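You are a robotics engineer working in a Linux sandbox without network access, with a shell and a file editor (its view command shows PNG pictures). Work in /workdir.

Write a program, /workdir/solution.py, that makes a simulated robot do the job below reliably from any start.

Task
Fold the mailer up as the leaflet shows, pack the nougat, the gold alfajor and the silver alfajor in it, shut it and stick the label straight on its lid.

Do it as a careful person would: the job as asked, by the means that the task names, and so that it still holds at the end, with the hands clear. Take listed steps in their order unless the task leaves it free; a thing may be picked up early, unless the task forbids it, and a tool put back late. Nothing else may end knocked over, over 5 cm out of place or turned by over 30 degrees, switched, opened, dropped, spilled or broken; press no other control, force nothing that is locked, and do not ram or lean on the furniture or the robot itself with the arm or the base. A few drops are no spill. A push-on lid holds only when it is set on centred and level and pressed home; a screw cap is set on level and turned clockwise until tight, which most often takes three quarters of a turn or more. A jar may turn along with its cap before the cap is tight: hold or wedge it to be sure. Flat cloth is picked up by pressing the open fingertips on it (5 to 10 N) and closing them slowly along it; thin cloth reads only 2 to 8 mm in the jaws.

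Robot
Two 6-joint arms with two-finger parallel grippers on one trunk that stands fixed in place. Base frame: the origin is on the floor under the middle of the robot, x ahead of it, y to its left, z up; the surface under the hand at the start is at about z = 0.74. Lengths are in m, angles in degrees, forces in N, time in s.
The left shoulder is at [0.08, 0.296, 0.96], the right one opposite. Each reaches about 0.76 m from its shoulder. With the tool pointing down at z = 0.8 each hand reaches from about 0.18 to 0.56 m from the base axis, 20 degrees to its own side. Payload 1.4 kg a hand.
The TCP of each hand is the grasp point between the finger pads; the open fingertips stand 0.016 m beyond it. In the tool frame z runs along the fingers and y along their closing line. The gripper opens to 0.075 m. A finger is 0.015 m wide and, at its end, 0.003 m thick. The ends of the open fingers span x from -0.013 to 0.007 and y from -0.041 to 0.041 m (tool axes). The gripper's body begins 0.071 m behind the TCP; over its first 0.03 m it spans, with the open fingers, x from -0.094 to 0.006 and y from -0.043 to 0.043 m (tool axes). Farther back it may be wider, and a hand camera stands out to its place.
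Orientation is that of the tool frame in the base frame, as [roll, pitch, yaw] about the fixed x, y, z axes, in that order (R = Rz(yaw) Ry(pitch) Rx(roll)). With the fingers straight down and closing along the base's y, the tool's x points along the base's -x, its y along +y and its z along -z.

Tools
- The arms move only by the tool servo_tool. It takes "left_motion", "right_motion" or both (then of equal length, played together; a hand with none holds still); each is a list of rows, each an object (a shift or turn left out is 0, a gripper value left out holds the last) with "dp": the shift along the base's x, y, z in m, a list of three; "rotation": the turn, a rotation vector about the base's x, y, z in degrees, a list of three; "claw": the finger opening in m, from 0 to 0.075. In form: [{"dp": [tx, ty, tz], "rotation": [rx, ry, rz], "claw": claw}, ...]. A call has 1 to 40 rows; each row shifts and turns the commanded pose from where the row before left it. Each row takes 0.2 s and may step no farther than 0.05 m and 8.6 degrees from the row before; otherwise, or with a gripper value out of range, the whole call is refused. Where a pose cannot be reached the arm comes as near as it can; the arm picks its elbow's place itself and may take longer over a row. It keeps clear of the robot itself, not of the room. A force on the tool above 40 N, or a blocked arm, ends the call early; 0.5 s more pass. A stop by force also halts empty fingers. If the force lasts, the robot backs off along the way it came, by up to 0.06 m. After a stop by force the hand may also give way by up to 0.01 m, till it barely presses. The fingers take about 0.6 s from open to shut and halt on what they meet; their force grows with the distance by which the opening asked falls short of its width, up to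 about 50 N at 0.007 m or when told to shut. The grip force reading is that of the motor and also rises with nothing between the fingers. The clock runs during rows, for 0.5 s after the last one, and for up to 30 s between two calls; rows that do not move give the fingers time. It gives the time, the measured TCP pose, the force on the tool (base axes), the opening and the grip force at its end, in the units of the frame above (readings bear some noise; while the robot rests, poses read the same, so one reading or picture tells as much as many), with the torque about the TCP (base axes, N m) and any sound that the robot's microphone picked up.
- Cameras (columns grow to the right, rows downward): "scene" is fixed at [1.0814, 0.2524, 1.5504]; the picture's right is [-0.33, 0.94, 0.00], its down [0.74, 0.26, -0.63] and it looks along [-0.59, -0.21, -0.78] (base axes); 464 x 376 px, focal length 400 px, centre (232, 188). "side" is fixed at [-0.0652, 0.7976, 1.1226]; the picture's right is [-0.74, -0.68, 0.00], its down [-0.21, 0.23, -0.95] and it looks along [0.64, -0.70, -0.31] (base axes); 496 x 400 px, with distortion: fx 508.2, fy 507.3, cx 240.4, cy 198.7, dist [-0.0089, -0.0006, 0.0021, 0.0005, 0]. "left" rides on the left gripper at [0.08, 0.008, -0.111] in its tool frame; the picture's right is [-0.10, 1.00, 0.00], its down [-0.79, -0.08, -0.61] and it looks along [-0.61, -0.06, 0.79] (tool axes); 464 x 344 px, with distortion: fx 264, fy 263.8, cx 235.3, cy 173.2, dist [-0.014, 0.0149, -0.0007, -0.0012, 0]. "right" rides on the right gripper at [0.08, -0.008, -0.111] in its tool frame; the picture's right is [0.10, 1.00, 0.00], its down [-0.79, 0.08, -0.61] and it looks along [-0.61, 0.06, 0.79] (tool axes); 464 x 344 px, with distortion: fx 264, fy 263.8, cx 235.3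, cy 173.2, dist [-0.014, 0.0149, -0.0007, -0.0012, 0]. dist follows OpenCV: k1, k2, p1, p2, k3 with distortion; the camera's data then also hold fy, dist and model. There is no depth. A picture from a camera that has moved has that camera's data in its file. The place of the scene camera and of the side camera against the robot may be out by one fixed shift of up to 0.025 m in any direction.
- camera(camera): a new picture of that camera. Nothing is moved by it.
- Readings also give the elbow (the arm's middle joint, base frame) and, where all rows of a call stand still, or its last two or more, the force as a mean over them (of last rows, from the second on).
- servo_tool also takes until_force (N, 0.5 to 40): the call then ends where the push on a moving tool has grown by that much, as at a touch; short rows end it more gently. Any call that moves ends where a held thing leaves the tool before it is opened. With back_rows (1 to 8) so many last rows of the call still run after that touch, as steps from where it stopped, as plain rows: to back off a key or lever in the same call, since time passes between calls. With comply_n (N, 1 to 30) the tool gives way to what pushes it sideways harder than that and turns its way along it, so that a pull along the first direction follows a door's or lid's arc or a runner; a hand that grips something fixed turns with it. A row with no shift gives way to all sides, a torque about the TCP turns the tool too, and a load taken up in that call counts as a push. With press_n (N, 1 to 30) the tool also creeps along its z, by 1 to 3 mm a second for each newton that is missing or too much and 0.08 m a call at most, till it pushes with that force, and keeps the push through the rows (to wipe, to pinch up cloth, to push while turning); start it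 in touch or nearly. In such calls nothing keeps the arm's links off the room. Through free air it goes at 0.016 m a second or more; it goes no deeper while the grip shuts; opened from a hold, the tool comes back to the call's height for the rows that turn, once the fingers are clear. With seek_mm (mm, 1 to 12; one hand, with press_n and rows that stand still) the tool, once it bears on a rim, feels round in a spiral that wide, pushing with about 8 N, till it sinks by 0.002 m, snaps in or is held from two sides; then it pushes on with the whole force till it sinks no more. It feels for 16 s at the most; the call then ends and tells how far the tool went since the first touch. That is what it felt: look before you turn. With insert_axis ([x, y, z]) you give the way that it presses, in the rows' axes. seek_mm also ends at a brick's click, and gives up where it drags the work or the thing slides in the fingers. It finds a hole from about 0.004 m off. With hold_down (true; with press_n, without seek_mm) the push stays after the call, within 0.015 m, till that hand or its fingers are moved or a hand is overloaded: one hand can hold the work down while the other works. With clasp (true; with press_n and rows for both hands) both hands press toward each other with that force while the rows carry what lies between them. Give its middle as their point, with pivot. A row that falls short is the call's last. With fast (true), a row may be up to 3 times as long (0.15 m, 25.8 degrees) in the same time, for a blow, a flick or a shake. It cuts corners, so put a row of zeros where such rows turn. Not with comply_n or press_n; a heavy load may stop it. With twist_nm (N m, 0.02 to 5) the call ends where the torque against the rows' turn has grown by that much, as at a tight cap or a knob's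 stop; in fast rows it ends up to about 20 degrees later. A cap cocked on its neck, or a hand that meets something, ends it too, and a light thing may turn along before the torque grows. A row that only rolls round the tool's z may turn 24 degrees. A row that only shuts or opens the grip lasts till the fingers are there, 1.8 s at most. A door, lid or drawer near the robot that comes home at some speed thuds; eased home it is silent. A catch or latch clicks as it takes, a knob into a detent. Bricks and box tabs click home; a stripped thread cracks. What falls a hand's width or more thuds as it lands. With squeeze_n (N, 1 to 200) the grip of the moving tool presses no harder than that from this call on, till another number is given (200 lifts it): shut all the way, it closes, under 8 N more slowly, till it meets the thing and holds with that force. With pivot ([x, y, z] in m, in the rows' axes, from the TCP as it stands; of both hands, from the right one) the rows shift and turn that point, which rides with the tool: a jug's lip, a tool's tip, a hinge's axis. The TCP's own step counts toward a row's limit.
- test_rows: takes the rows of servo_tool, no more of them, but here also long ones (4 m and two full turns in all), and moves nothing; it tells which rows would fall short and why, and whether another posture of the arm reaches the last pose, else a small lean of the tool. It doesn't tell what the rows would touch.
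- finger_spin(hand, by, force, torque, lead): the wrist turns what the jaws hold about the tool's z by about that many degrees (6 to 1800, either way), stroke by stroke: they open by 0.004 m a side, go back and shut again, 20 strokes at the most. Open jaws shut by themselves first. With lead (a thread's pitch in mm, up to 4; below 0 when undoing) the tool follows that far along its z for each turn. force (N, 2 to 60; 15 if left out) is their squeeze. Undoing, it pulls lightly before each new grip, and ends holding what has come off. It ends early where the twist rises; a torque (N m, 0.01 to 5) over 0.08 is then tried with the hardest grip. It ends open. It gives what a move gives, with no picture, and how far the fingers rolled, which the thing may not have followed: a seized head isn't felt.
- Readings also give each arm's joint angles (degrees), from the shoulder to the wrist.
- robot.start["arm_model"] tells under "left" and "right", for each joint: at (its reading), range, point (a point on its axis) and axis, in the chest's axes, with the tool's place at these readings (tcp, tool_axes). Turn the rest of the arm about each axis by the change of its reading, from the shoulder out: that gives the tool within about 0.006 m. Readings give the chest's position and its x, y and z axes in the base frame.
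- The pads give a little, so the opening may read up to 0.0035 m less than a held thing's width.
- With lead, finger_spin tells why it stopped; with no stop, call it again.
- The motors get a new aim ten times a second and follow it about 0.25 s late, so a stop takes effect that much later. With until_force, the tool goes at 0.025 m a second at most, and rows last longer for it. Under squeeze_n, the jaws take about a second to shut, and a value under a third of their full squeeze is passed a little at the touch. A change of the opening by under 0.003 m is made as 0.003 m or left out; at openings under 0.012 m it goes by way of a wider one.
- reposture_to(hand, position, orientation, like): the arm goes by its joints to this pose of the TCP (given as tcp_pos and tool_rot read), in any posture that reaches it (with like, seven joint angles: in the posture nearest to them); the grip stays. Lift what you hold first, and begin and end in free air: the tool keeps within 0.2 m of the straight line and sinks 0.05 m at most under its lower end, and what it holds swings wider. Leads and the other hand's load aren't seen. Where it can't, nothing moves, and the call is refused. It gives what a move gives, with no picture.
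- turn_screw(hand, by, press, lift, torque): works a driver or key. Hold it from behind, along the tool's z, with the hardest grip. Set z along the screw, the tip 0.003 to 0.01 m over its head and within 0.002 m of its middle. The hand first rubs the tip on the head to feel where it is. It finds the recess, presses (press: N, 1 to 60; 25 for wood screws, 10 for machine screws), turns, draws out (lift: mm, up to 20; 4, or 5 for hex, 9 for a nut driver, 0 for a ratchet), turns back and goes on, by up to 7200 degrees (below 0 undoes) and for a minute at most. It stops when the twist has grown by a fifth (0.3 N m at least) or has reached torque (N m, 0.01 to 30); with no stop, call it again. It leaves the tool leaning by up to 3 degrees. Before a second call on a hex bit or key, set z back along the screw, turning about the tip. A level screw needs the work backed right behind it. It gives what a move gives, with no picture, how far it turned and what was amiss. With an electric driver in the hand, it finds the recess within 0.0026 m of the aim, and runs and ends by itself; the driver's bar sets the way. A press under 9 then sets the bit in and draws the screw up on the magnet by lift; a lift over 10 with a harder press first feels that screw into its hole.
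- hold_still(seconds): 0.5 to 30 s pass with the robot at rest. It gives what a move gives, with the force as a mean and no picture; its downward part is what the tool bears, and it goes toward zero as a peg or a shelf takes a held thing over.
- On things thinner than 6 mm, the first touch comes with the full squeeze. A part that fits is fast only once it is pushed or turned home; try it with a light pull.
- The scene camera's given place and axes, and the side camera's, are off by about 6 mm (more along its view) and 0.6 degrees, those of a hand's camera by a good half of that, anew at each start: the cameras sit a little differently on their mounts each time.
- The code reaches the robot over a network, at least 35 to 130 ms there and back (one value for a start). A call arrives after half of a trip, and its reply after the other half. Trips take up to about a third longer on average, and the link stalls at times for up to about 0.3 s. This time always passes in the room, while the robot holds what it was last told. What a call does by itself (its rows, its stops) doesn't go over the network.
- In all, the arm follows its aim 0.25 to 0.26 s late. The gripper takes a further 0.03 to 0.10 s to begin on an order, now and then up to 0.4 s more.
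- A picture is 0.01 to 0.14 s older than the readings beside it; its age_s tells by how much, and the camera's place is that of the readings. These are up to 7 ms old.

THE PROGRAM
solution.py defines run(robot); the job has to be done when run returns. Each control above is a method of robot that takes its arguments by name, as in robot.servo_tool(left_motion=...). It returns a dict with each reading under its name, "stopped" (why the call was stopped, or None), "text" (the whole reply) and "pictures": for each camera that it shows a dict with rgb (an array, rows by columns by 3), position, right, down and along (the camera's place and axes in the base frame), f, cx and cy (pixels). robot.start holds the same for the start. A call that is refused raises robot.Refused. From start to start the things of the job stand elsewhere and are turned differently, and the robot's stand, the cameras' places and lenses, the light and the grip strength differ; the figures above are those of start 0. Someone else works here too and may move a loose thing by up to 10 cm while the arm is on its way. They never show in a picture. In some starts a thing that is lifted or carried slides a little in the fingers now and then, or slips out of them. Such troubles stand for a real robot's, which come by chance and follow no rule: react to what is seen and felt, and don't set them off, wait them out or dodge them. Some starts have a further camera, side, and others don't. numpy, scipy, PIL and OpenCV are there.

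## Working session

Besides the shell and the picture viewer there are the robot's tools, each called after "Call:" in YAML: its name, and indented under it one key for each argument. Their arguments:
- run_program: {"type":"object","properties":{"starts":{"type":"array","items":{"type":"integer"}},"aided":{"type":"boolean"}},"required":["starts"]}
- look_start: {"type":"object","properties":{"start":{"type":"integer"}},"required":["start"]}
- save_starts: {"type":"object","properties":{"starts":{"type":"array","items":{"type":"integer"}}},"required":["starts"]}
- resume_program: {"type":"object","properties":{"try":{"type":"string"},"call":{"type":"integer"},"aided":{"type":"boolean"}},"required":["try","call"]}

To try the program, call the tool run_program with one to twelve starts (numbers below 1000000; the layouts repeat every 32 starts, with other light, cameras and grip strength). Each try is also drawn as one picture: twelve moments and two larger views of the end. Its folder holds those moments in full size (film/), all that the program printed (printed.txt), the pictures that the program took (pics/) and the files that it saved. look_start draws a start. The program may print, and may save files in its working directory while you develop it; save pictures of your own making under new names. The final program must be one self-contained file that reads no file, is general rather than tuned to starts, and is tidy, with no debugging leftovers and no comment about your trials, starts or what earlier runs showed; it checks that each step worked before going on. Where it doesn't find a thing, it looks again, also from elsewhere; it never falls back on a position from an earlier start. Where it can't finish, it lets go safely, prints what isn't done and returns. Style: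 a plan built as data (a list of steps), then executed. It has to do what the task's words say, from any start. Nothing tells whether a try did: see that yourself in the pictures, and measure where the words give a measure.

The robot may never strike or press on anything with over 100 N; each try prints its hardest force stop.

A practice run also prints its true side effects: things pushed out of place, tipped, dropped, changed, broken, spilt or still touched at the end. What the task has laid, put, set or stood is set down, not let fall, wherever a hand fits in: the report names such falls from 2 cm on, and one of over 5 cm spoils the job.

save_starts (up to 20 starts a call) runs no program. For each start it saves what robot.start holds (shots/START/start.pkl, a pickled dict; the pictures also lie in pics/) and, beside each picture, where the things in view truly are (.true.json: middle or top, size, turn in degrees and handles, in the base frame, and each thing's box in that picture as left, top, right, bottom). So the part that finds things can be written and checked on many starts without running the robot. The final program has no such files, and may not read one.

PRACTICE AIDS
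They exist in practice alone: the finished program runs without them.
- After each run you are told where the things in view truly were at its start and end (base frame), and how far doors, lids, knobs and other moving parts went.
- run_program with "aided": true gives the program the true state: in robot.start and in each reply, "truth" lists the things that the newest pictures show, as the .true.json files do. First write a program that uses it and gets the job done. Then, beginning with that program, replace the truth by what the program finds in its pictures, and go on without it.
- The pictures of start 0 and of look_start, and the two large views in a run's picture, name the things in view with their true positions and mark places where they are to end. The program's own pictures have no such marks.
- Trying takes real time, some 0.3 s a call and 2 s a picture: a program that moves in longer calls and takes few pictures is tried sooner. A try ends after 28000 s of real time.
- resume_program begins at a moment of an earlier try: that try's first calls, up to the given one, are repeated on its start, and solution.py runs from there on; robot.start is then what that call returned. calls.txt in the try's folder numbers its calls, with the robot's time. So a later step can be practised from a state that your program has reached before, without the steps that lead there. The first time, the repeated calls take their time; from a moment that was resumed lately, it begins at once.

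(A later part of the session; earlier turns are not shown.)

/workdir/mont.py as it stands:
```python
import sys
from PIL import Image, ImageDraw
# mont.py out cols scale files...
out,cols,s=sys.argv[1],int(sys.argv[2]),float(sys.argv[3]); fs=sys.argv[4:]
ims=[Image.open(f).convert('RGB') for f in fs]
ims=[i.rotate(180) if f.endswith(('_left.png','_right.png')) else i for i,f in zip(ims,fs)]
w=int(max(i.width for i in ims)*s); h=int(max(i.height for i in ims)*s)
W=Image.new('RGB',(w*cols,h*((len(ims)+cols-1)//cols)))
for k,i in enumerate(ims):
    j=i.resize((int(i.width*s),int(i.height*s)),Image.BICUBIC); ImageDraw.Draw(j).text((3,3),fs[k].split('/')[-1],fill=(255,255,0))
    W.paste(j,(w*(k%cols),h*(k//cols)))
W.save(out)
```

```bash
cd /workdir; cat src/i_pack.py src/j_shut.py exp/steps.py exp/drive.py devhead.py
```

```text
# ---------------------------------------------------------------- packing

GENTLE = 3.5


class Drag:
    """Draws a thing that lies too far off nearer, under a fingertip."""

    tries, PRESS, STROKE = 6, 3.5, 0.12

    def __init__(self, name, side):
        self.name, self.side, self.ignores = name, side, (name,)

    def done(self, job):
        return job.plan(Pick(self.name, self.side))[0] < 0.7

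    def ways(self, job):
        return [(job.rig.hands[self.side],)]

    def ranges(self, job, hand):
        return {"turn": (-100, 100), "lean": (10, 35, 64)}

    def look(self, job):
        job.find(self.name)

    def script(self, job, p, hand):
        thing = job.things[self.name]
        top = apply(thing.frame, EZ * thing.halves[2])
        way = (job.handy_place(hand) - top) * (1, 1, 0)
        axes = rot(rot(EZ, bearing(hand, top)) @ EY, -p["lean"]) @ facing(bearing(hand, top) + p["turn"])
        down = Stop(tool_at(top, axes, foremost(axes, -EZ)), 0.0, -self.PRESS * EZ)
        pulling = down.but(force=self.PRESS * (0.5 * unit(way) - EZ))
        there = pulling.but(unit(way) * min(self.STROKE, np.linalg.norm(way)))
        stops = [("start", down.but(EZ * 0.05, force=NO_FORCE)), ("near", down.but(EZ * 0.008, force=NO_FORCE)), ("press", down.but(force=NO_FORCE)),
                 ("press", down), ("drag", pulling), ("drag", there), ("leave", there.but(force=NO_FORCE)), ("leave", there.but(EZ * 0.06, force=NO_FORCE))]
        return [Moment(phase, job.mailer, {hand: stop}) for phase, stop in stops]

    def run(self, job, script, hand):
        script = script()
        job.play(script, "near", 0.08)
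        job.rig.settle([hand], 0.0015, 2)
        job.play(script, "press", 0.02)
        job.play(script, "drag", 0.04)
        job.play(script, "leave", 0.08)
        job.find(self.name)


class Pick:
    """Takes a thing off the table with a gentle grip."""

    tries = 3

    def __init__(self, name, side):
        self.name, self.side, self.ignores = name, side, (name,)

    def done(self, job):
        return job.rig.hands[self.side].carries is not None

    def ways(self, job):
        return [(job.rig.hands[self.side],)]

    def ranges(self, job, hand):
        return {"turn": (-110, 110), "pitch": (24, 34, 38)}

    def look(self, job):
        job.find(self.name)

    def script(self, job, p, hand):
        thing = job.things[self.name]
        centre = thing.frame[:3, 3]
        heading = bearing(hand, centre) + p["turn"]
        axes = facing(heading if thing.round else heading + wrap(yaw_of(thing.frame) - heading, 180), p["pitch"])
        tool = tool_at(centre, axes, vec(-0.002, 0, TIP - 0.004))
        tool[..., 2, 3] = tool_at(EZ * (centre[2] - thing.halves[2] + 0.003), axes, vec(0.007, 0, TIP))[..., 2, 3]
        around = Stop(tool, min(0.075, 2 * thing.halves[1] + 0.024), touch=("table",))
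        held = around.but(claw=2 * thing.halves[1])
        stops = [("start", around.but(EZ * 0.06)), ("near", around.but(EZ * 0.022)), ("around", around), ("lift", held.but(EZ * 0.01)), ("lift", held.but(EZ * 0.1))]
        return [Moment(phase, job.mailer, {hand: stop}) for phase, stop in stops]

    def run(self, job, script, hand):
        script, thing, rig = script(), job.things[self.name], job.rig
        job.play(script, "near", 0.08)
        rig.settle([hand], 0.0015, 2)
        job.play(script, "around", 0.04)
        rig.grip(hand, 0.0, squeeze_n=GENTLE)
        grip = inv(hand.tool()) @ thing.frame
        grip[1, 3] = 0
        trace("  opening", hand.opening, hand.squeeze)  #dev
        if thing.fits(hand.opening):
            job.play(script, "lift", 0.08, jaws=False)
        if thing.fits(hand.opening):
            hand.carries, hand.grip = job.things.pop(self.name), grip
        else:
            rig.grip(hand, 0.075, squeeze_n=200)
            rig.move({hand: script[0].stops[hand]}, 0.08)


class Put:
    """Sets the thing that a hand carries down in the box."""

    tries = 1

    def __init__(self, name, side, place):
        self.name, self.side, self.place = name, side, place

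    def done(self, job):
        return job.rig.hands[self.side].carries is None

    def ways(self, job):
        return [(job.rig.hands[self.side],)]

    def ranges(self, job, hand):
        taken = math.degrees(math.acos(-hand.grip[2, 2]))
        return {"heading": (-20, 0, 20) if hand.carries.round else (-4, 0, 4), "pitch": (taken - 8, taken, taken + 8), "roll": (-10, 0, 10)}

    def script(self, job, p, hand):
        thing, frame = hand.carries, job.mailer.frame
        axes = facing(yaw_of(frame) + p["heading"], p["pitch"], p["roll"])
        sunk = np.abs((axes @ hand.grip[:3, :3])[..., 2, :]) @ thing.halves
        tool = tool_at(apply(frame, self.place) + scaled(sunk + CARD / 2 + 0.002, EZ), axes, hand.grip[:3, 3])
        down = Stop(tool, 2 * thing.halves[1], touch=("base", *job.things))
        loose, out = down.but(claw=down.claw + 0.008), apply(frame, (-0.01, 0.5 * self.place[1], 0.105)) - apply(frame, self.place)
        stops = [("start", down.but(out)), ("down", down.but(EZ * 0.05)), ("down", down.but(EZ * 0.012)), ("set", down),
                 ("leave", loose.but(EZ * 0.025)), ("leave", loose.but(out))]
        return [Moment(phase, job.mailer, {hand: stop}) for phase, stop in stops[:4] + [("open", loose)] + stops[4:]]

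    def run(self, job, script, hand):
        script, thing, rig = script(), hand.carries, job.rig
        job.play(script, "down", 0.06, jaws=False)
        rig.settle([hand], 0.0015, 2)
        job.play(script, "set", 0.03, jaws=False)
        place = hand.tool() @ hand.grip
        rig.grip(hand, stop_of(script, "open", hand).claw, squeeze_n=200)
        thing.frame = pose((*place[:2, 3], TABLE + CARD + self.place[2] + thing.halves[2]), rot(EZ, yaw_of(place)))
        job.things[self.name], hand.carries = thing, None
        job.play(script, "leave", 0.06)


# ---------------------------------------------------------------- shutting the lid

class Shift:
    """The hand that keeps hold of the finished box takes it to where both hands can work on it."""

    tries = 2

    def __init__(self, side):
        self.side = side

    def done(self, job):
        off = gap(job.mailer.frame, job.place_for_box())
        return np.linalg.norm(off[:3]) < 0.015 and abs(off[5]) < 0.08

    def perform(self, job):
        hand, motion = job.rig.hands[self.side], job.place_for_box() @ inv(job.mailer.frame)
        held, before = hand.held(), hand.tool()
        light = held.but(force=NO_FORCE)
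        job.rig.move({hand: [light, light.but(EZ * 0.003), light.carried(motion).but(EZ * 0.003), light.carried(motion), held.carried(motion)]}, 0.08, jaws=False)
        job.follow(hand.tool() @ inv(before))
        job.look(shift=0.015, turn=4, reach=32)


def edge_stop(shape, panel, along, axes, force):
    """The shut fingertips on a panel's far edge. As the panel turns, their rear corner comes to bear on its back."""
    out, i = outward(panel), INDEX[panel]
    turn = np.clip((shape[panel] + shape["lid"] * (panel == "flap") - 55) / 45, 0, 1)
    point = CREASE_POINT[i] + out * (length_of(panel) - 0.009 * turn) + scaled(along, np.abs(np.cross(out, EZ))) - EZ * CARD / 2 * min(shape[panel] / 45, 1)
    return Stop(tool_at(apply(shape.poses()[i], point), axes, vec(0.002 - 0.009 * turn, -0.003 * out[1], TIP)), 0.0, force, (panel, panel + " root"))


class Flap:
    """Creases the tuck flap: a fingertip presses on its edge and takes it round in an arc."""

    tries, LEAN, PEAK = 3, 8.0, 135.0

    def done(self, job):
        return job.mailer["flap"] > 58

    def ways(self, job):
        return [(job.other(job.kept[0]),)]

    def ranges(self, job, hand):
        return {"v": (-0.03, 0, 0.03), "heading": (-35, 0, 35), "pitch": (5, 15, 28), "roll": (-35, 0, 35)}

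    def script(self, job, p, hand):
        mailer = job.mailer
        axes = facing(yaw_of(mailer.frame) + p["heading"], p["pitch"], p["roll"])

        def moment(phase, lid, flap, force):
            shape = mailer.folded({"lid": lid, "flap": max(flap, mailer["flap"])})
            toward = unit(shape.point("lid", LID_HINGE + 0.02, 0) - shape.point("flap", FLAP_HINGE + length_of("flap"), 0))
            return Moment(phase, shape, {hand: edge_stop(shape, "flap", p["v"], axes, force * toward)})

        on, rest = moment("press", mailer["lid"], 0, 0), moment("ease", self.LEAN / 2, set_after(self.PEAK) - 10, 0)
        return [Moment("start", mailer, {hand: on.stops[hand].but(EZ * 0.025)}), Moment("near", mailer, {hand: on.stops[hand].but(EZ * 0.006)}),
                on, moment("press", mailer["lid"], 0, 2.5), moment("fold", self.LEAN, 5, 3),
                *(moment("fold", self.LEAN, flap, force) for flap, force in ((20, 4), (45, 2.5), (70, 1.5), (90, 1.5), (110, 1.5), (self.PEAK, 1.8))),
                moment("ease", self.LEAN, 105, 0.5), rest, Moment("ease", rest.mailer, {hand: rest.stops[hand].but(EZ * 0.04)})]

    def run(self, job, script, hand):
        script = script()
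        job.play(script, "near", 0.05)
        job.rig.settle([hand], 0.001, 2)
        job.play(script, "press", 0.02)
        job.play(script, "fold", 0.04)
        job.rig.wait(DWELL)
        show_move(job, "dwell", [hand])  #dev
        job.play(script, "ease", 0.06)
        job.mailer = script[-1].mailer
        job.look({"flap": range(0, 90, 10), "lid": range(-10, 40, 8)}, shift=0.01, turn=3, reach=24)


class Wings:
    """Both hands press the wings' tips toward each other till the wings are folded, and lead them into the box."""

    tries, PEAK, LID = 3, 100.0, 42.0

    def done(self, job):
        return min(job.mailer["left wing"], job.mailer["right wing"]) > 75 and job.mailer["lid"] > 18

    def ways(self, job):
        return [()]

    def ranges(self, job):
        own = {"heading": (-5, 10, 30), "pitch": (5, 20, 35), "roll": (12, 22, 40)}
        return {side + " " + name: span for side in SIDES for name, span in own.items()}

    def script(self, job, p):
        mailer = job.mailer
        begin = {side: max(mailer[side + " wing"], 0) for side in SIDES}

        def moment(phase, lid, wing, force, off=0.0, up=0.0):
            shape = mailer.folded({"lid": lid, **{side + " wing": max(wing, begin[side]) for side in SIDES}})
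            stops = {}
            for side, s in SIDES.items():
                axes = facing(yaw_of(mailer.frame) - s * p[side + " heading"], p[side + " pitch"], -s * p[side + " roll"])
                inward = -s * mailer.frame[:3, 1]
                stops[job.rig.hands[side]] = edge_stop(shape, side + " wing", 0.192, axes, force * inward).but(up * EZ - off * inward)
            return Moment(phase, shape, stops)

        lid = mailer["lid"]
        return [moment("start", lid, 0, 0, 0.025), moment("near", lid, 0, 0, 0.006), moment("press", lid, 0, 0), moment("press", lid, 0, 1.5),
                *(moment("fold", 5, wing, force) for wing, force in ((8, 2.5), (25, 2.5), (45, 1.5), (65, 1.2), (82, 1.0), (self.PEAK, 1.0))),
                *(moment("lower", angle, self.PEAK, 1.2) for angle in np.linspace(5, self.LID, 4)[1:]),
                moment("leave", self.LID, 90, 0, 0.012, 0.005), moment("leave", self.LID, 90, 0, 0.03, 0.03)]

    def run(self, job, script):
        script, hands = script(), list(job.rig.hands.values())
        job.play(script, "near", 0.05)
        job.rig.settle(hands, 0.001, 2)
        job.play(script, "press", 0.02)
        job.play(script, "fold", 0.04)
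        job.play(script, "lower", 0.04)
        job.rig.wait(DWELL)
        show_move(job, "dwell", hands)  #dev
        job.play(script, "leave", 0.06)
        job.mailer = script[-1].mailer
        job.look({"lid": range(0, 50, 8), "left wing": range(0, 90, 12), "right wing": range(0, 90, 12)}, shift=0.01, turn=3, reach=24)


class Tuck:
    """The open jaws straddle the flap's crease, bend the flap far enough to pass behind the front wall and lead it in.
    The finger on the lid then presses it shut."""

    tries, REACH = 3, 0.032

    def done(self, job):
        return job.mailer["lid"] > 85

    def ways(self, job):
        return [(hand, -hand.side) for hand in hands_for(job, None)]

    def ranges(self, job, hand, flip):
        return {"v": (-0.02, 0, 0.02), "pitch": (0, 10, 30)}

    def script(self, job, p, hand, flip):
        mailer = job.mailer

        def moment(phase, lid, flap, force, off=0.0, level=False):
            shape = mailer.folded({"lid": lid, "flap": flap})
            rear, fore = (apply(inv(mailer.frame), shape.point(panel, FLAP_HINGE + k * self.REACH, 0, -CARD / 2 - off)) for panel, k in (("lid", -1), ("flap", 1)))
            if level:
                fore = rear + vec(-0.07, 0, 0.004)
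            across = rear - fore
            axes = rot(EY, -math.degrees(math.atan2(across[2], across[0]))) @ facing(90 * flip, p["pitch"])
            tool = tool_at((rear + fore) / 2 + scaled(p["v"], EY), axes, vec(0.006, 0, TIP))
            return Moment(phase, shape, {hand: Stop(mailer.frame @ tool, np.linalg.norm(across), -force * EZ, ("lid", "flap", "front"))})

        lid, flap = mailer["lid"], mailer["flap"]
        near, shut = moment("near", lid, flap, 0, 0.005), moment("shut", 90, 90, 8, level=True)
        return [Moment("start", mailer, {hand: near.stops[hand].back(0.035)}), near, moment("bend", lid, flap, 0.5), moment("bend", max(lid, 40), 95, 1.0),
                moment("bend", max(lid, 42), 120, 1.0), moment("enter", 55, 118, 1.0), moment("enter", 63, 112, 1.0), moment("enter", 70, 105, 1.0),
                moment("shut", 70, 98, 1.0, level=True), moment("shut", 82, 92, 2.0, level=True), shut,
                Moment("leave", shut.mailer, {hand: shut.stops[hand].but(force=NO_FORCE)}), Moment("leave", shut.mailer, {hand: shut.stops[hand].but(EZ * 0.06, force=NO_FORCE)})]

    def run(self, job, script, hand, flip):
        script = script()
        job.play(script, "near", 0.05)
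        job.rig.settle([hand], 0.001, 2)
        job.play(script, "bend", 0.02)
        job.play(script, "enter", 0.03)
        job.play(script, "shut", 0.04)
        job.rig.wait(DWELL)
        show_move(job, "dwell", [hand])  #dev
        job.play(script, "leave", 0.06)
        job.mailer = script[-1].mailer
        job.look({"lid": range(30, 90, 8), "flap": range(50, 100, 10)}, shift=0.01, turn=3, reach=24)
def span(side,*values): return sorted(SIDES[side]*v for v in values)
ON_BASE=Press("base",(-0.03,0.04),(-0.2,0.2))
def front_ear(side): return Carry(side+" front ear",None,((-0.108,-0.102,-0.095),span(side,0.1,0.108,0.118)),span(side,-50,0,20),(0,25),{side+" front ear":FULL_FOLD},72,ON_BASE)
def back_ear(side): return [Pry(side+" back ear",None,(0.075,0.085,0.098),(56,46,38),40),
   Carry(side+" back ear",None,((0.075,0.088,0.105),span(side,0.095,0.1,0.105)),span(side,-135,-90,-45),(22,32),{side+" back ear":FULL_FOLD},72)]
def by_ear(side,peak,enough,keep): return Carry(side+" back ear",side,((0.085,0.095,0.105),span(side,0.098,0.103,0.11)),span(side,-150,-45),(0,),{"back":peak,side+" back ear":88},enough,keep=keep)
def pack(name,side,place): return [Drag(name,side),Pick(name,side),Put(name,side,place)]
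def steps(near,far): return [Slide(),
       Pry("front",None,(0.025,0.04,0.06),(48,40,32),33),
       Carry("front",None,((-0.1,-0.09,-0.08),(-0.06,0.06)),(-50,0,50),(22,32),{"front":FULL_FOLD},72),
       front_ear("left"),front_ear("right"),*back_ear(far),*back_ear(near),
       Hold(far,Press("base",(-0.04,0.03),span(far,0.14,0.22))),by_ear(near,62,22,False),by_ear(near,91,80,True),Release(far),Roll(far),Release(near),Keep(far),Roll(near),Shift(far),Release(far),
       *pack('nougat','left',(0.004,-0.036,0)),*pack('gold alfajor','right',(0.004,0.022,0)),*pack('silver alfajor','right',(0.004,0.022,0.018)),Keep('right',(-0.025,-0.02,0),(35,45,50)),Flap(),Release('right'),Wings(),Tuck()
       ]
def steps_of(job): return steps(*(("left","right") if job.mailer.frame[1,3]>0.0 else ("right","left")))
TRIES=1
TRIES=1

FORCE=globals().get('FORCE',())
def run(robot):
    if FROM is None:
        rig=Rig(Counted(robot)); job=Job(rig); T=all_truth(rig.robot)
        job.mailer=calibrate(rig); true_fixtures(job,T); save(job,'0'); first=0
    else:
        job=load(robot,'/workdir/runs/%s_start%d/state_%s.pkl'%(FROM[0],start_number(),FROM[1])); first=int(FROM[1])
    job.edge=job.mailer.frame[0,3]-EDGES[start_number()%32] if not hasattr(job,'edge') else job.edge
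    if not hasattr(job,'sides'): job.sides=('left','right') if job.mailer.frame[1,3]>0 else ('right','left')
    if globals().get('ANCHOR'): job.rig.anchor(job.rig.right)
    STEPS=steps(*job.sides)
    for k in range(first,min(UNTIL,len(STEPS))):
        WATCH[:]=[getattr(STEPS[k],'name','')]
        try:
            for attempt in range(1 if isinstance(STEPS[k],Roll) else getattr(STEPS[k],'tries',TRIES)):
                if not (k in FORCE and attempt==0) and STEPS[k].done(job): break
                STEPS[k].perform(job) if hasattr(STEPS[k],'perform') else job.perform(STEPS[k])
            if not STEPS[k].done(job): raise Unfinished('not done')
        except Unfinished as e: print('UNFINISHED',k,e); break
        save(job,str(k+1))

EDGES=[.112,.112,.104,.1,.11,.132,.126,.18,.166,.166,.202,.146,.206,.118,.162,.116,.13,.148,.13,.1,.106,.148,.132,.134,.178,.152,.136,.138,.19,.13,.124,.142]

# ---- development only
import pickle, os, time, json
np.set_printoptions(precision=4, suppress=True, linewidth=200)
T0 = time.time(); SPENT={'t':0}
def trace(*a):
    print(*a, flush=True)
class Counted:
    """robot proxy which counts the calls"""
    def __init__(self, robot, n=0):
        self.r, self.n, self.start, self.Refused, self.truth, self.sounds = robot, n, robot.start, robot.Refused, {}, []
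        self.note(robot.start)
    def note(self, rep):
        for t in rep.get('truth', []) or []: self.truth[t['name']] = t
        self.fresh = {t['name']: t for t in rep.get('truth', []) or []}
    def __getattr__(self, k):
        if k.startswith('__'): raise AttributeError(k)
        def f(**kw):
            t=time.time(); rep = getattr(self.r, k)(**kw); self.n += 1; self.note(rep); e=SPENT.setdefault(k,[0,0,0,0]); e[0]+=1; e[1]+=time.time()-t; e[2]+=len(rep.get('pictures') or {}); e[3]+=rep.get('time',0) and rep['time']-SPENT['t']; SPENT['t']=rep.get('time',SPENT['t'])
            for line in rep['text'].split('\n'):
                if not line.startswith(('time', 'left_', 'right_', 'chest', 'left joints', 'right joints', 'taken', 'truth', 'stops so far')) and k != 'camera':
                    trace('   [%d %s] %s' % (self.n, k, line[:220]))
            return rep
        return f
def save(obj, tag):
    while os.path.exists('state_%s.pkl' % tag): tag += 'x'
    rig = obj if isinstance(obj, Rig) else obj.rig
    r = rig.robot; rig.robot = None
    d = {'obj': obj, 'n': r.n, 'truth': r.truth}
    import copyreg, io
    class P(pickle.Pickler):
        def reducer_override(self, o):
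            if type(o).__name__ in DEVCLASSES and not isinstance(o, type):
                return (getattr, (_Ref(type(o).__name__), 'blank'), o.__dict__)
            if isinstance(o, _Ref): return (__import__('operator').itemgetter(0), ([o],))
            return NotImplemented
        def persistent_id(self, o):
            return o.name if isinstance(o, _Ref) else None
    P(open('state_%s.pkl' % tag, 'wb')).dump(d); rig.robot = r
    trace('== saved', tag, 'call', r.n, 'sim %.0f' % rig.reply['time'], 'real %.0f' % (time.time() - T0), {k:np.round(v).astype(int).tolist() for k,v in SPENT.items() if k!='t'})
DEVCLASSES = ('Rig', 'Hand', 'Chain', 'Mailer', 'View', 'Job', 'Thing', 'Fit')
class _Ref:
    def __init__(self, name): self.name = name
    @property
    def blank(self): c = globals()[self.name]; return c.__new__(c)
def load_state(path):
    class U(pickle.Unpickler):
        def persistent_load(self, name): return _Ref(name)
    return U(open(path, 'rb')).load()
def load(robot, path):
    d = load_state(path); obj = d['obj']; rig = obj if isinstance(obj, Rig) else obj.rig
    rig.robot = Counted(robot, d['n']); rig.robot.truth = {**d['truth'], **rig.robot.truth}
    for h in rig.hands.values():
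        if not hasattr(h,'touch'): h.touch=()
        if not hasattr(h,'load'): h.load=np.r_[h.force,0,0,0]
    if getattr(obj,'kept',0) is None: obj.kept=[]
    if not hasattr(rig,'clicks'): rig.clicks=0
    for h in rig.hands.values():
        if not hasattr(h,'carries'): h.carries=h.grip=None
    if not isinstance(obj,Rig) and not hasattr(obj,'things'):
        obj.things={n:Thing(*obj.fixtures.pop(n)) for n in ('nougat','gold alfajor','silver alfajor')}
    return obj
def short(n):
    return ''.join({'left':'L','right':'R','front':'f','back':'b','outer':'o','inner':'i','top':'t','ear':'e','wall':'','lid':'lid','wing':'w','tuck':'','flap':'flap','mailer':''}.get(w,w) for w in n.split())
WATCH=[]
def angles(rig):
    T=rig.robot.fresh; m=T.get('mailer')
    return ' '.join('%s%.0f'%(short(k),t['now']) for k,t in sorted(T.items()) if 'now' in t and abs(t['now'])>=0.5 and (abs(t['now']-90)>2.5 or 'lid' in k or 'flap' in k))+''.join(' %s%s'%(k[:4],t['centre']) for k,t in T.items() if k in WATCH)+(' M%s %.0f'%(m['centre'],m['yaw']+90) if m else '')
def tip_at(point, axes, at=(0, 0, 0.0146)):
    return pose(np.asarray(point) - axes @ np.asarray(at, float), axes)
TRUE_NAME={'front':'mailer front wall','back':'mailer back wall','lid':'mailer lid','flap':'mailer tuck flap'}
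for _s in SIDES: TRUE_NAME.update({f'{_s} front ear':f'mailer {_s} front ear',f'{_s} back ear':f'mailer {_s} back ear',f'{_s} outer':f'mailer {_s} outer wall',f'{_s} top':f'mailer {_s} wall top',f'{_s} inner':f'mailer {_s} inner wall',f'{_s} wing':f'mailer {_s} lid wing'})
def true_pose(m): return pose([*m['centre'][:2],0.7415],rot(EZ,m['yaw']+90))
def report(job,fit):
    T=job.rig.robot.fresh; M=job.mailer; out=''
    if 'mailer' in T and hasattr(job,'to_mine'):
        g=gap(job.to_mine@true_pose(T['mailer']),M.frame); out='err %.1f %.1f %.1f'%(g[0]*1e3,g[1]*1e3,math.degrees(g[5]))
    for n in NAMES[1:]:
        t=T.get(TRUE_NAME[n],{}).get('now')
        if (abs(M[n])>1 or (t and abs(t)>1.5)) and not (abs(M[n]-90)<3.5 and (t is None or abs(t-90)<2.5) and 'lid' not in TRUE_NAME[n]): out+=' %s %.0f/%s'%(short(TRUE_NAME[n]),M[n],'?' if t is None else '%.0f'%t)
    trace('  look',fit.agreement,out)
def show_plan(job,action,plans,cost,worst,p,way):
    trace('PLAN',type(action).__name__,getattr(action,'panel',getattr(action,'name','')),[getattr(w,'name',w) for w in way],'cost %.2f worst %.2f'%(cost,worst),len(plans),' '.join('%s=%.3g'%kv for kv in p.items()),'call',getattr(job.rig.robot,'n',0))
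    if worst>0.97:
        judge.verbose=max(0.7,worst-0.05); judge(action.script(job,p,*way),job.solids(getattr(action,'ignores',())),job.kept); judge.verbose=False
def true_fixtures(job,T):
    job.to_mine=X=job.mailer.frame@inv(true_pose(T['mailer']))
    for n in ('label feeder','label','nougat','gold alfajor','silver alfajor'):
        if n in T:
            b=(X@pose(T[n]['centre'],rot(EZ,T[n]['yaw'])),np.array(T[n]['size'])/2)
            if n.startswith('label'): job.fixtures[n]=b
            else: job.things[n]=Thing(*b)
def true_find(job,name):
    for c in ['scene']+list(SIDES): job.rig.view(c)
    t=job.rig.robot.truth[name]; job.things[name].frame=job.to_mine@pose(t['centre'],rot(EZ,t['yaw'])); trace('  found',name,t['centre'],t['yaw'],name in job.rig.robot.fresh)
if not hasattr(Job,'find'): Job.find=true_find
def upgrade(rig):
    for h in rig.hands.values():
        c=Chain(rig.robot.start['arm_model'][h.name],np.array(rig.robot.start['chest position'])) if 'arm_model' in rig.robot.start else None
        if not hasattr(h,'force'): h.force=np.zeros(3)

def culprits(placed,around):
    out=[]
    for h,(c,touch) in placed.items():
        v={n:float(crowding(c,{n:b},touch+('table',)).max()) for n,b in around.items()}; v['table']=float(crowding(c,{},touch).max())
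        n=max(v,key=v.get)
        if v[n]>0.6: out.append(h.name[0]+':'+n)
    return out
def show_move(job,phases,paths):
    trace('  %-7s'%phases,' '.join('%s off%s F%s'%(h.name[0],(gap(h.goal,h.tool())[:3]@job.mailer.frame[:3,:3]*1e3).round().astype(int),(h.push()@job.mailer.frame[:3,:3]).round(1)) for h in paths).replace('  ',' '),angles(job.rig))
def start_number():
    return int(os.getcwd().split('start')[-1])
def all_truth(robot):
    T={}
    import glob
    for f in glob.glob('/workdir/shots/%d/pics/*.true.json'%(start_number()%32)):
        for t in json.load(open(f))['things']: T.setdefault(t['name'],t)
    T.update(robot.truth); return T
STEPWISE=False
```

```bash
cd /workdir; cat src/c_vision.py src/e_calib.py; ls runs/056_start14 runs/056_start14/film runs/056_start14/pics; cat runs/056_start14/printed.txt | tail -40
```

```text
# ---------------------------------------------------------------- pictures

def box_corners(xs, ys, zs):
    return [(x, y, z) for x in xs for y in ys for z in zs]


# A finger's cross sections in the tool frame: z, least x, greatest x, thickness.
FINGER_SECTIONS = [(0.016, -0.007, 0.007, 0.003), (-0.011, -0.028, 0.007, 0.007), (-0.045, -0.056, 0.008, 0.020),
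                   (-0.064, -0.098, 0.008, 0.024), (-0.080, -0.098, 0.008, 0.024)]


def gripper_pieces(opening):
    """Convex pieces of a gripper in its tool frame; the last two are the camera and its boom."""
    pieces = []
    for s in (1, -1):
        rings = [box_corners((back, front), (s * opening / 2, s * (opening / 2 + thick)), (z,))
                 for z, back, front, thick in FINGER_SECTIONS]
        pieces += [a + b for a, b in zip(rings, rings[1:])]
    pieces.append(box_corners((-0.096, 0.007), (-0.043, 0.043), (-0.071, -0.098)))
    pieces.append(box_corners((-0.096, -0.014), (-0.030, 0.030), (-0.098, -0.200)))
    pieces.append(box_corners((-0.014, 0.085), (-0.013, 0.013), (-0.118, -0.138)))
    pieces.append(box_corners((0.078, 0.112), (-0.022, 0.022), (-0.102, -0.136)))
    return [np.array(p) for p in pieces]


def sample(image, xy):
    """Bilinear samples of an image at an array (rows, columns, 2) of pixel places."""
    return cv2.remap(image, xy.astype(np.float32), None, cv2.INTER_LINEAR, borderMode=cv2.BORDER_REPLICATE)


class View:
    """A picture with the camera's pose, how uncertain that pose is, and what the robot hides in it."""

    def __init__(self, picture):
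        self.rgb = picture["rgb"].astype(np.float32)
        self.height, self.width = self.rgb.shape[:2]
        self.focal = vec(picture["f"], picture.get("fy", picture["f"]))
        self.centre = vec(picture["cx"], picture["cy"])
        self.dist = np.array(picture.get("dist", np.zeros(5)), float)
        u, _, vt = np.linalg.svd(np.array([picture["right"], picture["down"], picture["along"]]).T)
        self.given = pose(picture["position"], u @ vt)
        self.expect(self.given, np.diag([0.015] * 3 + [0.012] * 3) ** 2)
        smooth = cv2.GaussianBlur(self.rgb, (0, 0), 0.7)
        self.green = np.log((smooth[..., 1] + 8) / (smooth[..., 0] + 8))
        self.card_green = 0.53
        self.hidden = np.zeros((self.height, self.width), np.uint8)

    def expect(self, camera, covariance):
        self.prior, self.pose, self.covariance = camera, camera.copy(), covariance

    @property
    def teal(self):
        """About 1 on the card, 0 on grey things and below 0 on wood."""
        return 1 + (self.green - np.float32(self.card_green)) / np.float32(0.5)

    def project(self, points):
        """Pixel places and depths."""
        local = (np.atleast_2d(points) - self.pose[:3, 3]) @ self.pose[:3, :3]
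        depth = local[:, 2]
        x, y = np.clip(local[:, :2] / np.maximum(depth, 1e-3)[:, None], -3, 3).T
        k1, k2, p1, p2, k3 = self.dist
        r2 = np.minimum(x * x + y * y, 2.0)
        radial = 1 + r2 * (k1 + r2 * (k2 + r2 * k3))
        bent = np.c_[x * radial + 2 * p1 * x * y + p2 * (r2 + 2 * x * x), y * radial + p1 * (r2 + 2 * y * y) + 2 * p2 * x * y]
        return bent * self.focal + self.centre, depth

    def rays(self, pixels):
        """Directions in the base frame, of depth 1."""
        matrix = np.array([[self.focal[0], 0, self.centre[0]], [0, self.focal[1], self.centre[1]], [0, 0, 1]])
        flat = cv2.undistortPoints(np.asarray(pixels, float).reshape(-1, 1, 2), matrix, self.dist).reshape(-1, 2)
        return np.c_[flat, np.ones(len(flat))] @ self.pose[:3, :3].T

    def on_level(self, pixels, z):
        rays = self.rays(pixels)
        return self.pose[:3, 3] + rays * ((z - self.pose[2, 3]) / rays[:, 2])[:, None]

    def within(self, pixels, border=0):
        return (pixels >= border).all(-1) & (pixels <= vec(self.width, self.height) - 1 - border).all(-1)

    def hide(self, corners, margin):
        """Marks what a convex body covers."""
        pixels, depth = self.project(corners)
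        if depth.max() < 0.02:
            return
        near = depth > 0.01
        hull = cv2.convexHull(np.round(pixels[near]).astype(np.int32))
        cv2.fillConvexPoly(self.hidden, hull, 1)
        cv2.polylines(self.hidden, [hull], True, 1, int(np.clip(2 * margin * self.focal[0] / depth[near].mean(), 1, 80)))

    def steepness(self, points, normals):
        """How fast a pixel moves along its normal when the point moves."""
        local = (points - self.pose[:3, 3]) @ self.pose[:3, :3]
        n = normals * self.focal
        inner = np.c_[n, -(n * local[:, :2]).sum(1) / local[:, 2]] / local[:, 2:]
        return inner @ self.pose[:3, :3].T


def outline_in(view, poses):
    """The part of the mailer's silhouette that the view should show: panel, point, pixel and its outward normal."""
    turned = poses[EDGE_OWNER, :3, :3]
    points = np.einsum("nij,nj->ni", turned, EDGE_POINT) + poses[EDGE_OWNER, :3, 3]
    outward, face = np.einsum("nij,nj->ni", turned, EDGE_NORMAL), turned[:, :, 2]
    eye = view.pose[:3, 3]
    sight = points - eye
    across = np.cross(np.cross(face, outward), sight)
    across *= (np.sign((across * outward).sum(1)) / (np.linalg.norm(across, axis=1) + 1e-12))[:, None]
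    points = points + face * (np.sign((across * face).sum(1)) * CARD / 2)[:, None]
    pixels, depth = view.project(points)
    keep = view.within(pixels, 4) & (depth > 0.03)
    owner, points, pixels, depth, across, outward, face = (
        a[keep] for a in (EDGE_OWNER, points, pixels, depth, across, outward, face))
    pixel_size = (depth / view.focal[0])[:, None]
    along = view.project(points + np.cross(face, outward) * 1e-3)[0] - pixels
    normals = np.c_[-along[:, 1], along[:, 0]]
    length = np.linalg.norm(along, axis=1)
    normals /= (length + 1e-9)[:, None]
    normals *= np.sign(((view.project(points + across * 1e-3)[0] - pixels) * normals).sum(1))[:, None]
    weight = np.minimum(length * pixel_size[:, 0] / 1e-3, 1) * np.minimum(0.004 / pixel_size[:, 0] / 3, 1)
    count = len(points)
    met = cast(poses, eye, np.vstack([points + across * pixel_size * k for k in (0.7, 3.0)]))[0]
    free = (met[:count] < 0) & (met[count:] < 0) & (weight > 0.05)
    return tuple(a[free] for a in (owner, points, pixels, normals, weight))


def find_rims(view, pixels, normals, reach):
    """How far along each normal the card really ends, and where such an end was found."""
    steps = np.arange(-reach - 3, reach + 3.01, 0.5)
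    places = pixels[:, None] + steps[None, :, None] * normals[:, None]
    teal = sample(view.teal, places)
    unseen = (sample(view.hidden, places) > 0) | ~view.within(places)
    n = len(steps) - 12
    part = lambda a, k: a[:, 6 + k:6 + k + n]
    ends = (part(teal, 0) > 0.3) & (part(teal, 1) <= 0.3) & (part(teal, 5) < 0.25)
    ends &= np.maximum(part(teal, -3), part(teal, -6)) > 0.55
    ends &= ~(part(unseen, -4) | part(unseen, 0) | part(unseen, 5))
    distance = np.where(ends, np.abs(steps[6:6 + n]), np.inf)
    rows, best = np.arange(len(pixels)), distance.argmin(1)
    found = np.isfinite(distance[rows, best])
    window = best[:, None] + np.arange(13)
    colours = sample(view.rgb, places[rows[:, None], window])
    inside, outside = colours[:, 1], colours[:, 12]
    change = outside - inside
    share = ((colours - inside[:, None]) * change[:, None]).sum(2) / ((change * change).sum(1)[:, None] + 1)
    last = 11 - np.argmax(share[:, 11::-1] < 0.5, axis=1)
    a, b = share[rows, last], share[rows, last + 1]
    offset = steps[best + last] + 0.5 * np.clip((0.5 - a) / (b - a + 1e-6), 0, 1)
    seen = ~unseen[:, len(steps) // 2 - 4:len(steps) // 2 + 6].any(1)
    return offset, found, seen


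class Fit:
    """Moves a guess of the mailer and the cameras' poses until the outlines agree with the pictures."""

    def __init__(self, views, guess, shift=0.0, turn=0.0, slack=None):
        self.views, self.guess = views, guess
        self.mailer = guess.folded({})
        spread = np.zeros(len(NAMES))
        for name, degrees in (slack or {}).items():
            spread[INDEX[name]] = math.radians(degrees)
        self.spread = np.maximum(np.r_[shift, shift, math.radians(turn), spread[1:]], 1e-6)
        self.size = len(self.spread)
        self.covariance, self.agreement, self.support = None, [], np.zeros(len(NAMES))

    def drift(self):
        """How far the estimate has moved from the guess."""
        moved = gap(self.guess.frame, self.mailer.frame)
        return np.concatenate([moved[[0, 1, 5]], np.radians(self.mailer.angles - self.guess.angles)[1:]]
                              + [gap(v.prior, v.pose) for v in self.views])

    def step(self, reach):
        poses = self.mailer.poses()
        total = self.size + 6 * len(self.views)
        prior = np.zeros((total, total))
        prior[:self.size, :self.size] = np.diag(self.spread ** -2)
        pivots = np.einsum("nij,nj->ni", poses[:, :3, :3], CREASE_POINT) + poses[:, :3, 3]
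        axes = np.einsum("nij,nj->ni", poses[:, :3, :3], CREASE_AXIS)
        blocks, misses, weights = [np.zeros((0, total))], [np.zeros(0)], [np.zeros(0)]
        self.agreement, self.support = [], np.zeros(len(NAMES))
        for k, view in enumerate(self.views):
            own = slice(self.size + 6 * k, self.size + 6 * k + 6)
            prior[own, own] = np.linalg.inv(view.covariance)
            owner, points, pixels, normals, weight = outline_in(view, poses)
            if not len(points):
                self.agreement.append((0, 0))
                continue
            offset, found, seen = find_rims(view, pixels, normals, reach)
            close = found & (np.abs(offset) < 1.5)
            self.agreement.append((int(close.sum()), int((seen | close).sum())))
            np.add.at(self.support, owner[close], 1)
            owner, points, normals = owner[found], points[found], normals[found]
            g = view.steepness(points, normals)
            rows = np.zeros((len(g), total))
            rows[:, :2] = g[:, :2]
            rows[:, 2] = np.cross(points - self.mailer.frame[:3, 3], g)[:, 2]
            lever = np.cross(axes[None], points[:, None] - pivots[None])
            rows[:, 3:self.size] = ((lever * g[:, None]).sum(2) * CARRIED[owner])[:, 1:]
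            rows[:, own] = -np.c_[g, np.cross(points - view.pose[:3, 3], g)]
            blocks.append(rows)
            misses.append(offset[found])
            weights.append(weight[found])
        rows, miss, weight = np.vstack(blocks), np.concatenate(misses), np.concatenate(weights)
        scale, drift, change = max(0.7, reach / 4), self.drift(), np.zeros(total)
        for _ in range(3):
            robust = weight / (1 + ((miss - rows @ change) / scale) ** 2) / (2 * scale) ** 2
            normal = rows.T @ (rows * robust[:, None]) + prior
            change = np.linalg.solve(normal, rows.T @ (robust * miss) - prior @ drift)
        self.covariance = np.linalg.inv(normal)
        self.mailer.frame = nudge(self.mailer.frame, vec(change[0], change[1], 0, 0, 0, change[2]))
        self.mailer.angles[1:] += np.degrees(change[3:self.size])
        for k, view in enumerate(self.views):
            view.pose = nudge(view.pose, change[self.size + 6 * k:self.size + 6 * k + 6])

    def run(self, reach=24):
        for r in (40, 40, 32, 24, 24, 16, 16, 12, 8, 8, 5, 5, 3, 3, 3):
            if r <= reach:
                self.step(r)
        return self

    def doubt(self, name):
        """Standard deviation of a crease's angle, in degrees."""
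        return math.degrees(math.sqrt(self.covariance[2 + INDEX[name], 2 + INDEX[name]]))


def mismatch(views, mailer):
    """The area in m2 in which the views and the mailer's shape disagree on whether there is card."""
    area, poses = 0.0, mailer.poses()
    for view in views:
        drawn = np.zeros((view.height, view.width), np.uint8)
        for panel, outline in zip(poses, OUTLINES):
            pixels, depth = view.project(apply(panel, outline))
            if depth.min() > 0.02:
                cv2.fillPoly(drawn, [np.round(pixels * 4).astype(np.int32)], 1, shift=2)
        teal, seen = view.teal, view.hidden == 0
        wrong = (seen & (drawn > 0) & (teal < 0.15)).sum() + (seen & (drawn == 0) & (teal > 0.6)).sum()
        area += wrong * (np.linalg.norm(view.pose[:3, 3] - mailer.frame[:3, 3]) / view.focal[0]) ** 2
    return area


FINGER_CONTOUR = np.array([(0.008, 0.0236, -0.055), (0.0066, 0.007, -0.0112), (0.0067, 0.0022, 0.0146),
                           (0.0067, -0.0004, 0.0146), (-0.0068, -0.0003, 0.0146), (-0.056, 0.0018, -0.045)])


def mount_from_fingers(views, nominal, opening):
    """The camera's true pose in the tool frame, from where its own fingers show in these views."""
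    points, tangents = [], []
    for s in (1, -1):
        corners = FINGER_CONTOUR * (1, s, 1) + (0, s * opening / 2, 0)
        for a, b, count in zip(corners, corners[1:], (12, 8, 3, 5, 12)):
            points += [a + (b - a) * (k + 0.5) / count for k in range(count)]
            tangents += [unit(b - a)] * count
    points, tangents = np.array(points), np.array(tangents)
    slopes = [[cv2.Sobel(np.log(v.rgb + 8), cv2.CV_32F, *d) for d in ((1, 0), (0, 1))] for v in views]
    lens = copy.copy(views[0])
    spread = vec(0.0022, 0.0022, 0.004, 0.003, 0.003, 0.003)

    def pixels(x, at=points):
        lens.pose = nominal @ pose(x[:3], rot_exp(x[3:]))
        return lens.project(at)[0]

    def contrast(places, normals):
        return sum(np.sqrt(np.linalg.norm(sample(gx, places) * normals[..., :1] + sample(gy, places) * normals[..., 1:], axis=2))
                   for gx, gy in slopes)

    x = np.zeros(6)
    start = pixels(x)
    along = pixels(x, points + tangents * 1e-4) - start
    normals = np.c_[-along[:, 1], along[:, 0]] / np.linalg.norm(along, axis=1)[:, None]
    shifts = np.stack(np.meshgrid(*[np.arange(-20, 21.0)] * 2), -1).reshape(-1, 2)
    goal = np.vstack([start[part] + shifts[contrast(start[part] + shifts[:, None], normals[None, part]).sum(1).argmax()]
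                      for part in (slice(0, 40), slice(40, 80))])
    x = least_squares(lambda x: np.r_[(pixels(x) - goal).ravel() / 4, x / spread], x).x
    for reach in (3, 2, 2):
        steps = np.arange(-reach, reach + 0.01, 0.25)
        now = pixels(x)
        strength = contrast(now[:, None] + steps[None, :, None] * normals[:, None], normals[:, None]) ** 2
        weight = np.maximum(strength - 0.6 * strength.max(1, keepdims=True), 0)
        weight *= np.abs(steps - steps[strength.argmax(1)][:, None]) < 1.6
        goal = now + normals * ((weight * steps).sum(1) / (weight.sum(1) + 1e-9))[:, None]
        x = least_squares(lambda x: np.r_[((pixels(x) - goal) * normals).sum(1) / 0.5, x / spread], x, loss="soft_l1").x
    return nominal @ pose(x[:3], rot_exp(x[3:]))


def card_colour(view):
    """The greenest colour that covers a good part of the view, which is the card's; None if there is none."""
    red, green, blue = view.rgb.transpose(2, 0, 1)
    likely = (green > 60) & (view.green > 0.33) & (blue < 1.3 * green) & (blue > 0.7 * green) & (view.hidden == 0)
    likely = cv2.erode(likely.astype(np.uint8), np.ones((5, 5), np.uint8)) > 0
    return float(np.percentile(view.green[likely], 55)) if likely.sum() > 800 else None


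def find_blank(views, level):
    """A rough frame of the flat blank, by laying its shape over the table as the views show it."""
    cell = 0.005
    xs, ys = np.arange(-0.15, 1.15, cell), np.arange(-0.75, 0.85, cell)
    grid = np.stack(list(np.meshgrid(xs, ys, indexing="ij")) + [np.full((len(xs), len(ys)), level)], -1).reshape(-1, 3)
    votes = np.zeros((len(xs), len(ys)), np.float32)
    for view in views:
        pixels, depth = view.project(grid)
        pixels = pixels.reshape(len(xs), len(ys), 2)
        teal = sample(view.teal, pixels)
        seen = view.within(pixels) & (depth.reshape(teal.shape) > 0.05) & (sample(view.hidden, pixels) == 0)
        votes += seen * ((teal > 0.6) * 1.0 - (teal < -0.1) * 1.0).astype(np.float32)
    half = 62
    offsets = np.stack(np.meshgrid(*[np.arange(-half, half + 1) * cell] * 2, indexing="ij"), -1)
    best = (-np.inf, None)
    for yaw in range(-180, 180, 3):
        shape = (sample((PANEL_MAP >= 0).astype(np.float32), (offsets @ rot(EZ, yaw)[:2, :2] - MAP_ORIGIN) / MAP_STEP))
        shape = 1.5 * shape - 0.5 * cv2.dilate(shape, np.ones((11, 11), np.uint8))
        _, score, _, (j, i) = cv2.minMaxLoc(cv2.matchTemplate(votes, shape, cv2.TM_CCORR))
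        if score > best[0]:
            best = (score, pose((xs[i + half], ys[j + half], level), rot(EZ, yaw)))
    return best[1] if best[0] * cell ** 2 > 0.03 else None


# ---------------------------------------------------------------- getting the bearings

def facing(heading, pitch=0.0, roll=0.0):
    """Tool axes: the camera looks toward heading; pitch swings the fingers that way, roll to its left."""
    return rot(EZ, heading) @ rot(EY, np.negative(pitch)) @ rot(EX, roll) @ DOWN


def bearing(hand, point):
    """The direction in which the hand's arm stretches to reach a point."""
    away = np.asarray(point)[:2] - hand.chain.points[0][:2]
    return math.degrees(math.atan2(away[1], away[0]))


def leaning(hand, point, heading, lean):
    """Tool axes with the fingers swung away from the arm's own shoulder."""
    toward = bearing(hand, point)
    return rot(rot(EZ, toward) @ EY, -lean) @ facing(heading)


def looking_at(point, axes, height):
    """The tool pose at that height over a point from which the hand's camera sees the point well."""
    sight = axes @ unit((-0.42, 0, 0.9))
    eye_to_tool = -axes @ vec(0.08, 0, -0.11)
    return pose(point + sight * (height - eye_to_tool[2]) / sight[2] + eye_to_tool, axes)


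def parked(hand):
    return Stop(pose((0.27, hand.side * 0.36, 0.99), facing(-hand.side * 10, 12)))


def sightings(rig, hand, blank):
    """Pictures of the flat blank from several postures of one arm."""
    views = []
    for turn, lean, ahead, across, height in ((0, 5, 0.03, 0, 0.17), (50, 15, 0.0, 0.03, 0.13), (-50, 15, 0.05, 0.03, 0.13),
                                              (0, 25, 0.03, -0.02, 0.12), (0, -8, 0.0, 0.09, 0.12)):
        point = apply(blank.frame, (ahead, hand.side * across, 0))
        for extra in range(0, 40, 5):
            target = looking_at(point, leaning(hand, point, bearing(hand, point) + turn, lean + extra), height)
            if hand.solve(target, spare=0.05)[1] < 0.001:
                break
        rig.move({hand: Stop(target, 0.075)}, 0.25, free=True)
        views.append(rig.view(hand.name))
    hand.mount = mount_from_fingers(views, hand.nominal_mount, hand.opening)
    return views


def solve_offsets(rig, seen, blank):
    """Joint offsets of both arms, camera mounts and the blank's place, from cameras located against the blank."""
    hands = list(rig.hands.values())
    spread = np.r_[np.tile(np.r_[np.radians([1.5, 1.0, 1.0, 1.5, 1.5, 3.5]), [0.0004] * 3, [0.002] * 3], 2), 0.05, 0.05, 0.0005, 0.2]

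    def placed(x):
        return nudge(blank.frame, vec(x[24], x[25], x[26], 0, 0, x[27]))

    def misses(x):
        out, moved = [], placed(x) @ inv(blank.frame)
        for view, weight in seen:
            k = hands.index(rig.hands[view.name])
            own = x[12 * k:12 * k + 12]
            camera = hands[k].chain.forward(view.motor + own[:6] - BACKLASH * view.lean) @ hands[k].mount
            out.append(weight @ gap(camera @ pose(own[6:9], rot_exp(own[9:])), moved @ view.pose))
        return np.concatenate(out + [x / spread])

    result = least_squares(misses, np.zeros(28), x_scale=spread, loss="soft_l1", f_scale=2)
    x = result.x
    trace("calibration", np.sqrt(np.mean(result.fun ** 2)).round(2), np.degrees(x[:6]).round(1), np.degrees(x[12:18]).round(1), x[24:])  #dev
    return x, placed(x), float(np.sqrt(np.mean(result.fun ** 2)))


def calibrate(rig):
    """Finds the flat blank and uses it as the measure for both arms and all cameras. Returns the blank."""
    level = TABLE + CARD / 2
    views = [rig.view(name, picture) for name, picture in rig.robot.start["pictures"].items()]
    frame = find_blank(views, level)
    blank = Fit(views, Mailer(frame), 0.03, 5).run().mailer
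    seen = []
    for hand, other in ((rig.left, rig.right), (rig.right, rig.left)):
        rig.move({other: parked(other)}, 0.25, free=True)
        for view in sightings(rig, hand, blank):
            fit = Fit([view], blank).run(40)
            trace(hand.name, fit.agreement)  #dev
            agree, expected = fit.agreement[0]
            if agree > 80 and agree > 0.7 * expected:
                floor = np.diag([0.0004] * 3 + [0.0015] * 3) ** 2
                seen.append((view, np.linalg.cholesky(np.linalg.inv(fit.covariance[-6:, -6:] + floor)).T))
    x, frame, misfit = solve_offsets(rig, seen, blank)
    for k, hand in enumerate(rig.hands.values()):
        own = x[12 * k:12 * k + 12]
        hand.offset, hand.mount, hand.calibrated = own[:6], hand.mount @ pose(own[6:9], rot_exp(own[9:])), True
    frame[2, 3] = level
    blank = Mailer(frame)
    rig.move({hand: parked(hand) for hand in rig.hands.values()}, 0.25, free=True)
    for name in rig.fixed:
        view = rig.view(name)
        fit = Fit([view], blank).run()
        trace(name, fit.agreement)  #dev
        rig.fixed_pose[name] = (view.pose, fit.covariance[-6:, -6:] * 0.3 + np.diag([0.0002] * 6) ** 2)
    return blank
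runs/056_start14:
calls.txt
film
film.png
pics
printed.txt
solution.py
state_29.pkl

runs/056_start14/film:
00_732s.png
01_773s.png
02_821s.png
03_865s.png
04_872s.png
05_886s.png
06_908s.png
07_919s.png
08_942s.png
09_951s.png
10_973s.png
11_973s.png

runs/056_start14/pics:
488_scene.json
488_scene.png
489_left.json
489_left.png
490_right.json
490_right.png
495_scene.json
495_scene.png
496_left.json
496_left.png
497_right.json
497_right.png
505_scene.json
505_scene.png
506_left.json
506_left.png
507_right.json
507_right.png
509_scene.json
509_scene.png
510_left.json
510_left.png
511_right.json
511_right.png
519_scene.json
519_scene.png
520_left.json
520_left.png
521_right.json
521_right.png
523_scene.json
523_scene.png
524_left.json
524_left.png
525_right.json
525_right.png
533_scene.json
533_scene.png
534_left.json
534_left.png
535_right.json
535_right.png
PLAN Keep  ['right'] cost 0.71 worst 0.39 1 u=-0.01 pitch=39.3 call 425
  look [(38, 41), (219, 250), (67, 92)] err 0.8 -2.3 -0.7
  around  r off[-2 0 -1] F[ 0.8 0.2 -0.7]  M[0.397, 0.004, 0.741] 1
  keep    r off[-3 1 -2] F[ 0.3 -0.4 -10.1]  M[0.397, 0.003, 0.741] 1
== saved 29 call 432 sim 878 real 105 {'reposture_to': [1, 0, 0, 870], 'servo_tool': [4, 6, 0, 8], 'camera': [3, 2, 3, 0]}
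PLAN Flap  ['left'] cost 3.39 worst 0.66 1 v=0.03 heading=35 pitch=5 roll=-35 call 432
  look [(294, 316), (86, 119), (43, 117)] err -1.7 -1.1 -0.4
  near    l off[-3 0 -1] F[ 0.3 0.2 -0.2] Llidw1 M[0.397, 0.003, 0.741] 1
  press   l off[4 1 1] F[-0.1 -0.3 -3.7] Llidw1 lid-2 M[0.397, 0.003, 0.741] 1
  fold    l off[20 1 10] F[-0.1 -1.1 -2.1] Llidw1 lid-1 flap-1 M[0.399, 0.003, 0.742] 0
  dwell   l off[20 1 9] F[ 0.1 -1.1 -2.1] Llidw1 lid-1 flap-1 M[0.399, 0.003, 0.742] 0
  ease    l off[-1 2 0] F[ 0.7 -1. -1. ] Llidw1 lid-1 flap-1 M[0.399, 0.003, 0.742] 0
  look [(253, 272), (113, 187), (56, 118)] err -1.3 -1.8 -0.4
PLAN Flap  ['left'] cost 3.12 worst 0.63 1 v=0.03 heading=35 pitch=5 roll=-35 call 446
  look [(292, 318), (89, 120), (44, 116)] err -2.0 -2.5 -0.0 Lt 86/90
  near    l off[-2 1 1] F[ 0.7 -0.8 -0.9] Llidw1 lid-1 flap-1 M[0.399, 0.003, 0.742] 0
  press   l off[-1 1 1] F[ 0.3 -0.5 -3.4] Llidw1 lid-2 flap-1 M[0.399, 0.003, 0.742] 0
  fold    l off[20 1 11] F[-0.1 -1.2 -2.1] Llidw1 lid-1 flap-1 M[0.4, 0.003, 0.742] 0
  dwell   l off[20 1 11] F[ 0.1 -1.3 -2.3] Llidw1 lid-1 flap-1 M[0.4, 0.003, 0.742] 0
  ease    l off[-2 1 1] F[ 0.7 -1. -1.1] lid-1 flap-1 M[0.4, 0.003, 0.742] 0
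  look [(264, 280), (119, 188), (44, 116)] err -0.7 -2.0 -0.8 lid 1/-1 flap -5/-1 Lt 85/?
PLAN Flap  ['left'] cost 2.66 worst 0.58 1 v=0.03 heading=35 pitch=5 roll=-35 call 460
  look [(307, 332), (104, 127), (40, 117)] err -1.2 -2.3 -0.8 lid 4/-1 flap -6/-1 Lt 85/90
  near    l off[-4 2 -3] F[ 0.6 -0.6 -0.1] Llidw1 lid-1 flap-1 M[0.4, 0.003, 0.742] 0
  press   l off[1 1 1] F[-0.1 -0.3 -2.5] Llidw1 lid-2 flap-1 M[0.401, 0.003, 0.742] 0
  fold    l off[6 4 1] F[ 1.3 -1.5 -2. ] Llidw1 lid-1 flap1 M[0.401, 0.003, 0.742] 0
  dwell   l off[8 4 2] F[ 1.3 -1.6 -2.2] Llidw1 lid-1 flap1 M[0.401, 0.003, 0.742] 0
  ease    l off[-2 2 0] F[ 0.7 -1.1 -1.3] Llidw1 lid-1 flap1 M[0.401, 0.003, 0.742] 0
  look [(277, 294), (123, 184), (45, 118)] err -2.1 -2.4 -0.4 f 86/90 b 86/90 lid 6/-1 flap -6/1 Lt 84/?
UNFINISHED 29 not done
```

```bash
cd /workdir; python3 mont.py v/m.png 3 1 runs/056_start14/film/0[3-9]*.png runs/056_start14/pics/49[567]*.png; ls start0/pics; python3 - <<'E'
from PIL import Image
im=Image.open('/workdir/runs/056_start14/film/05_886s.png'); print(im.size)
E
```

```text
000_left.json
000_left.png
000_right.json
000_right.png
000_scene.json
000_scene.png
000_side.json
000_side.png
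(640, 400)
```

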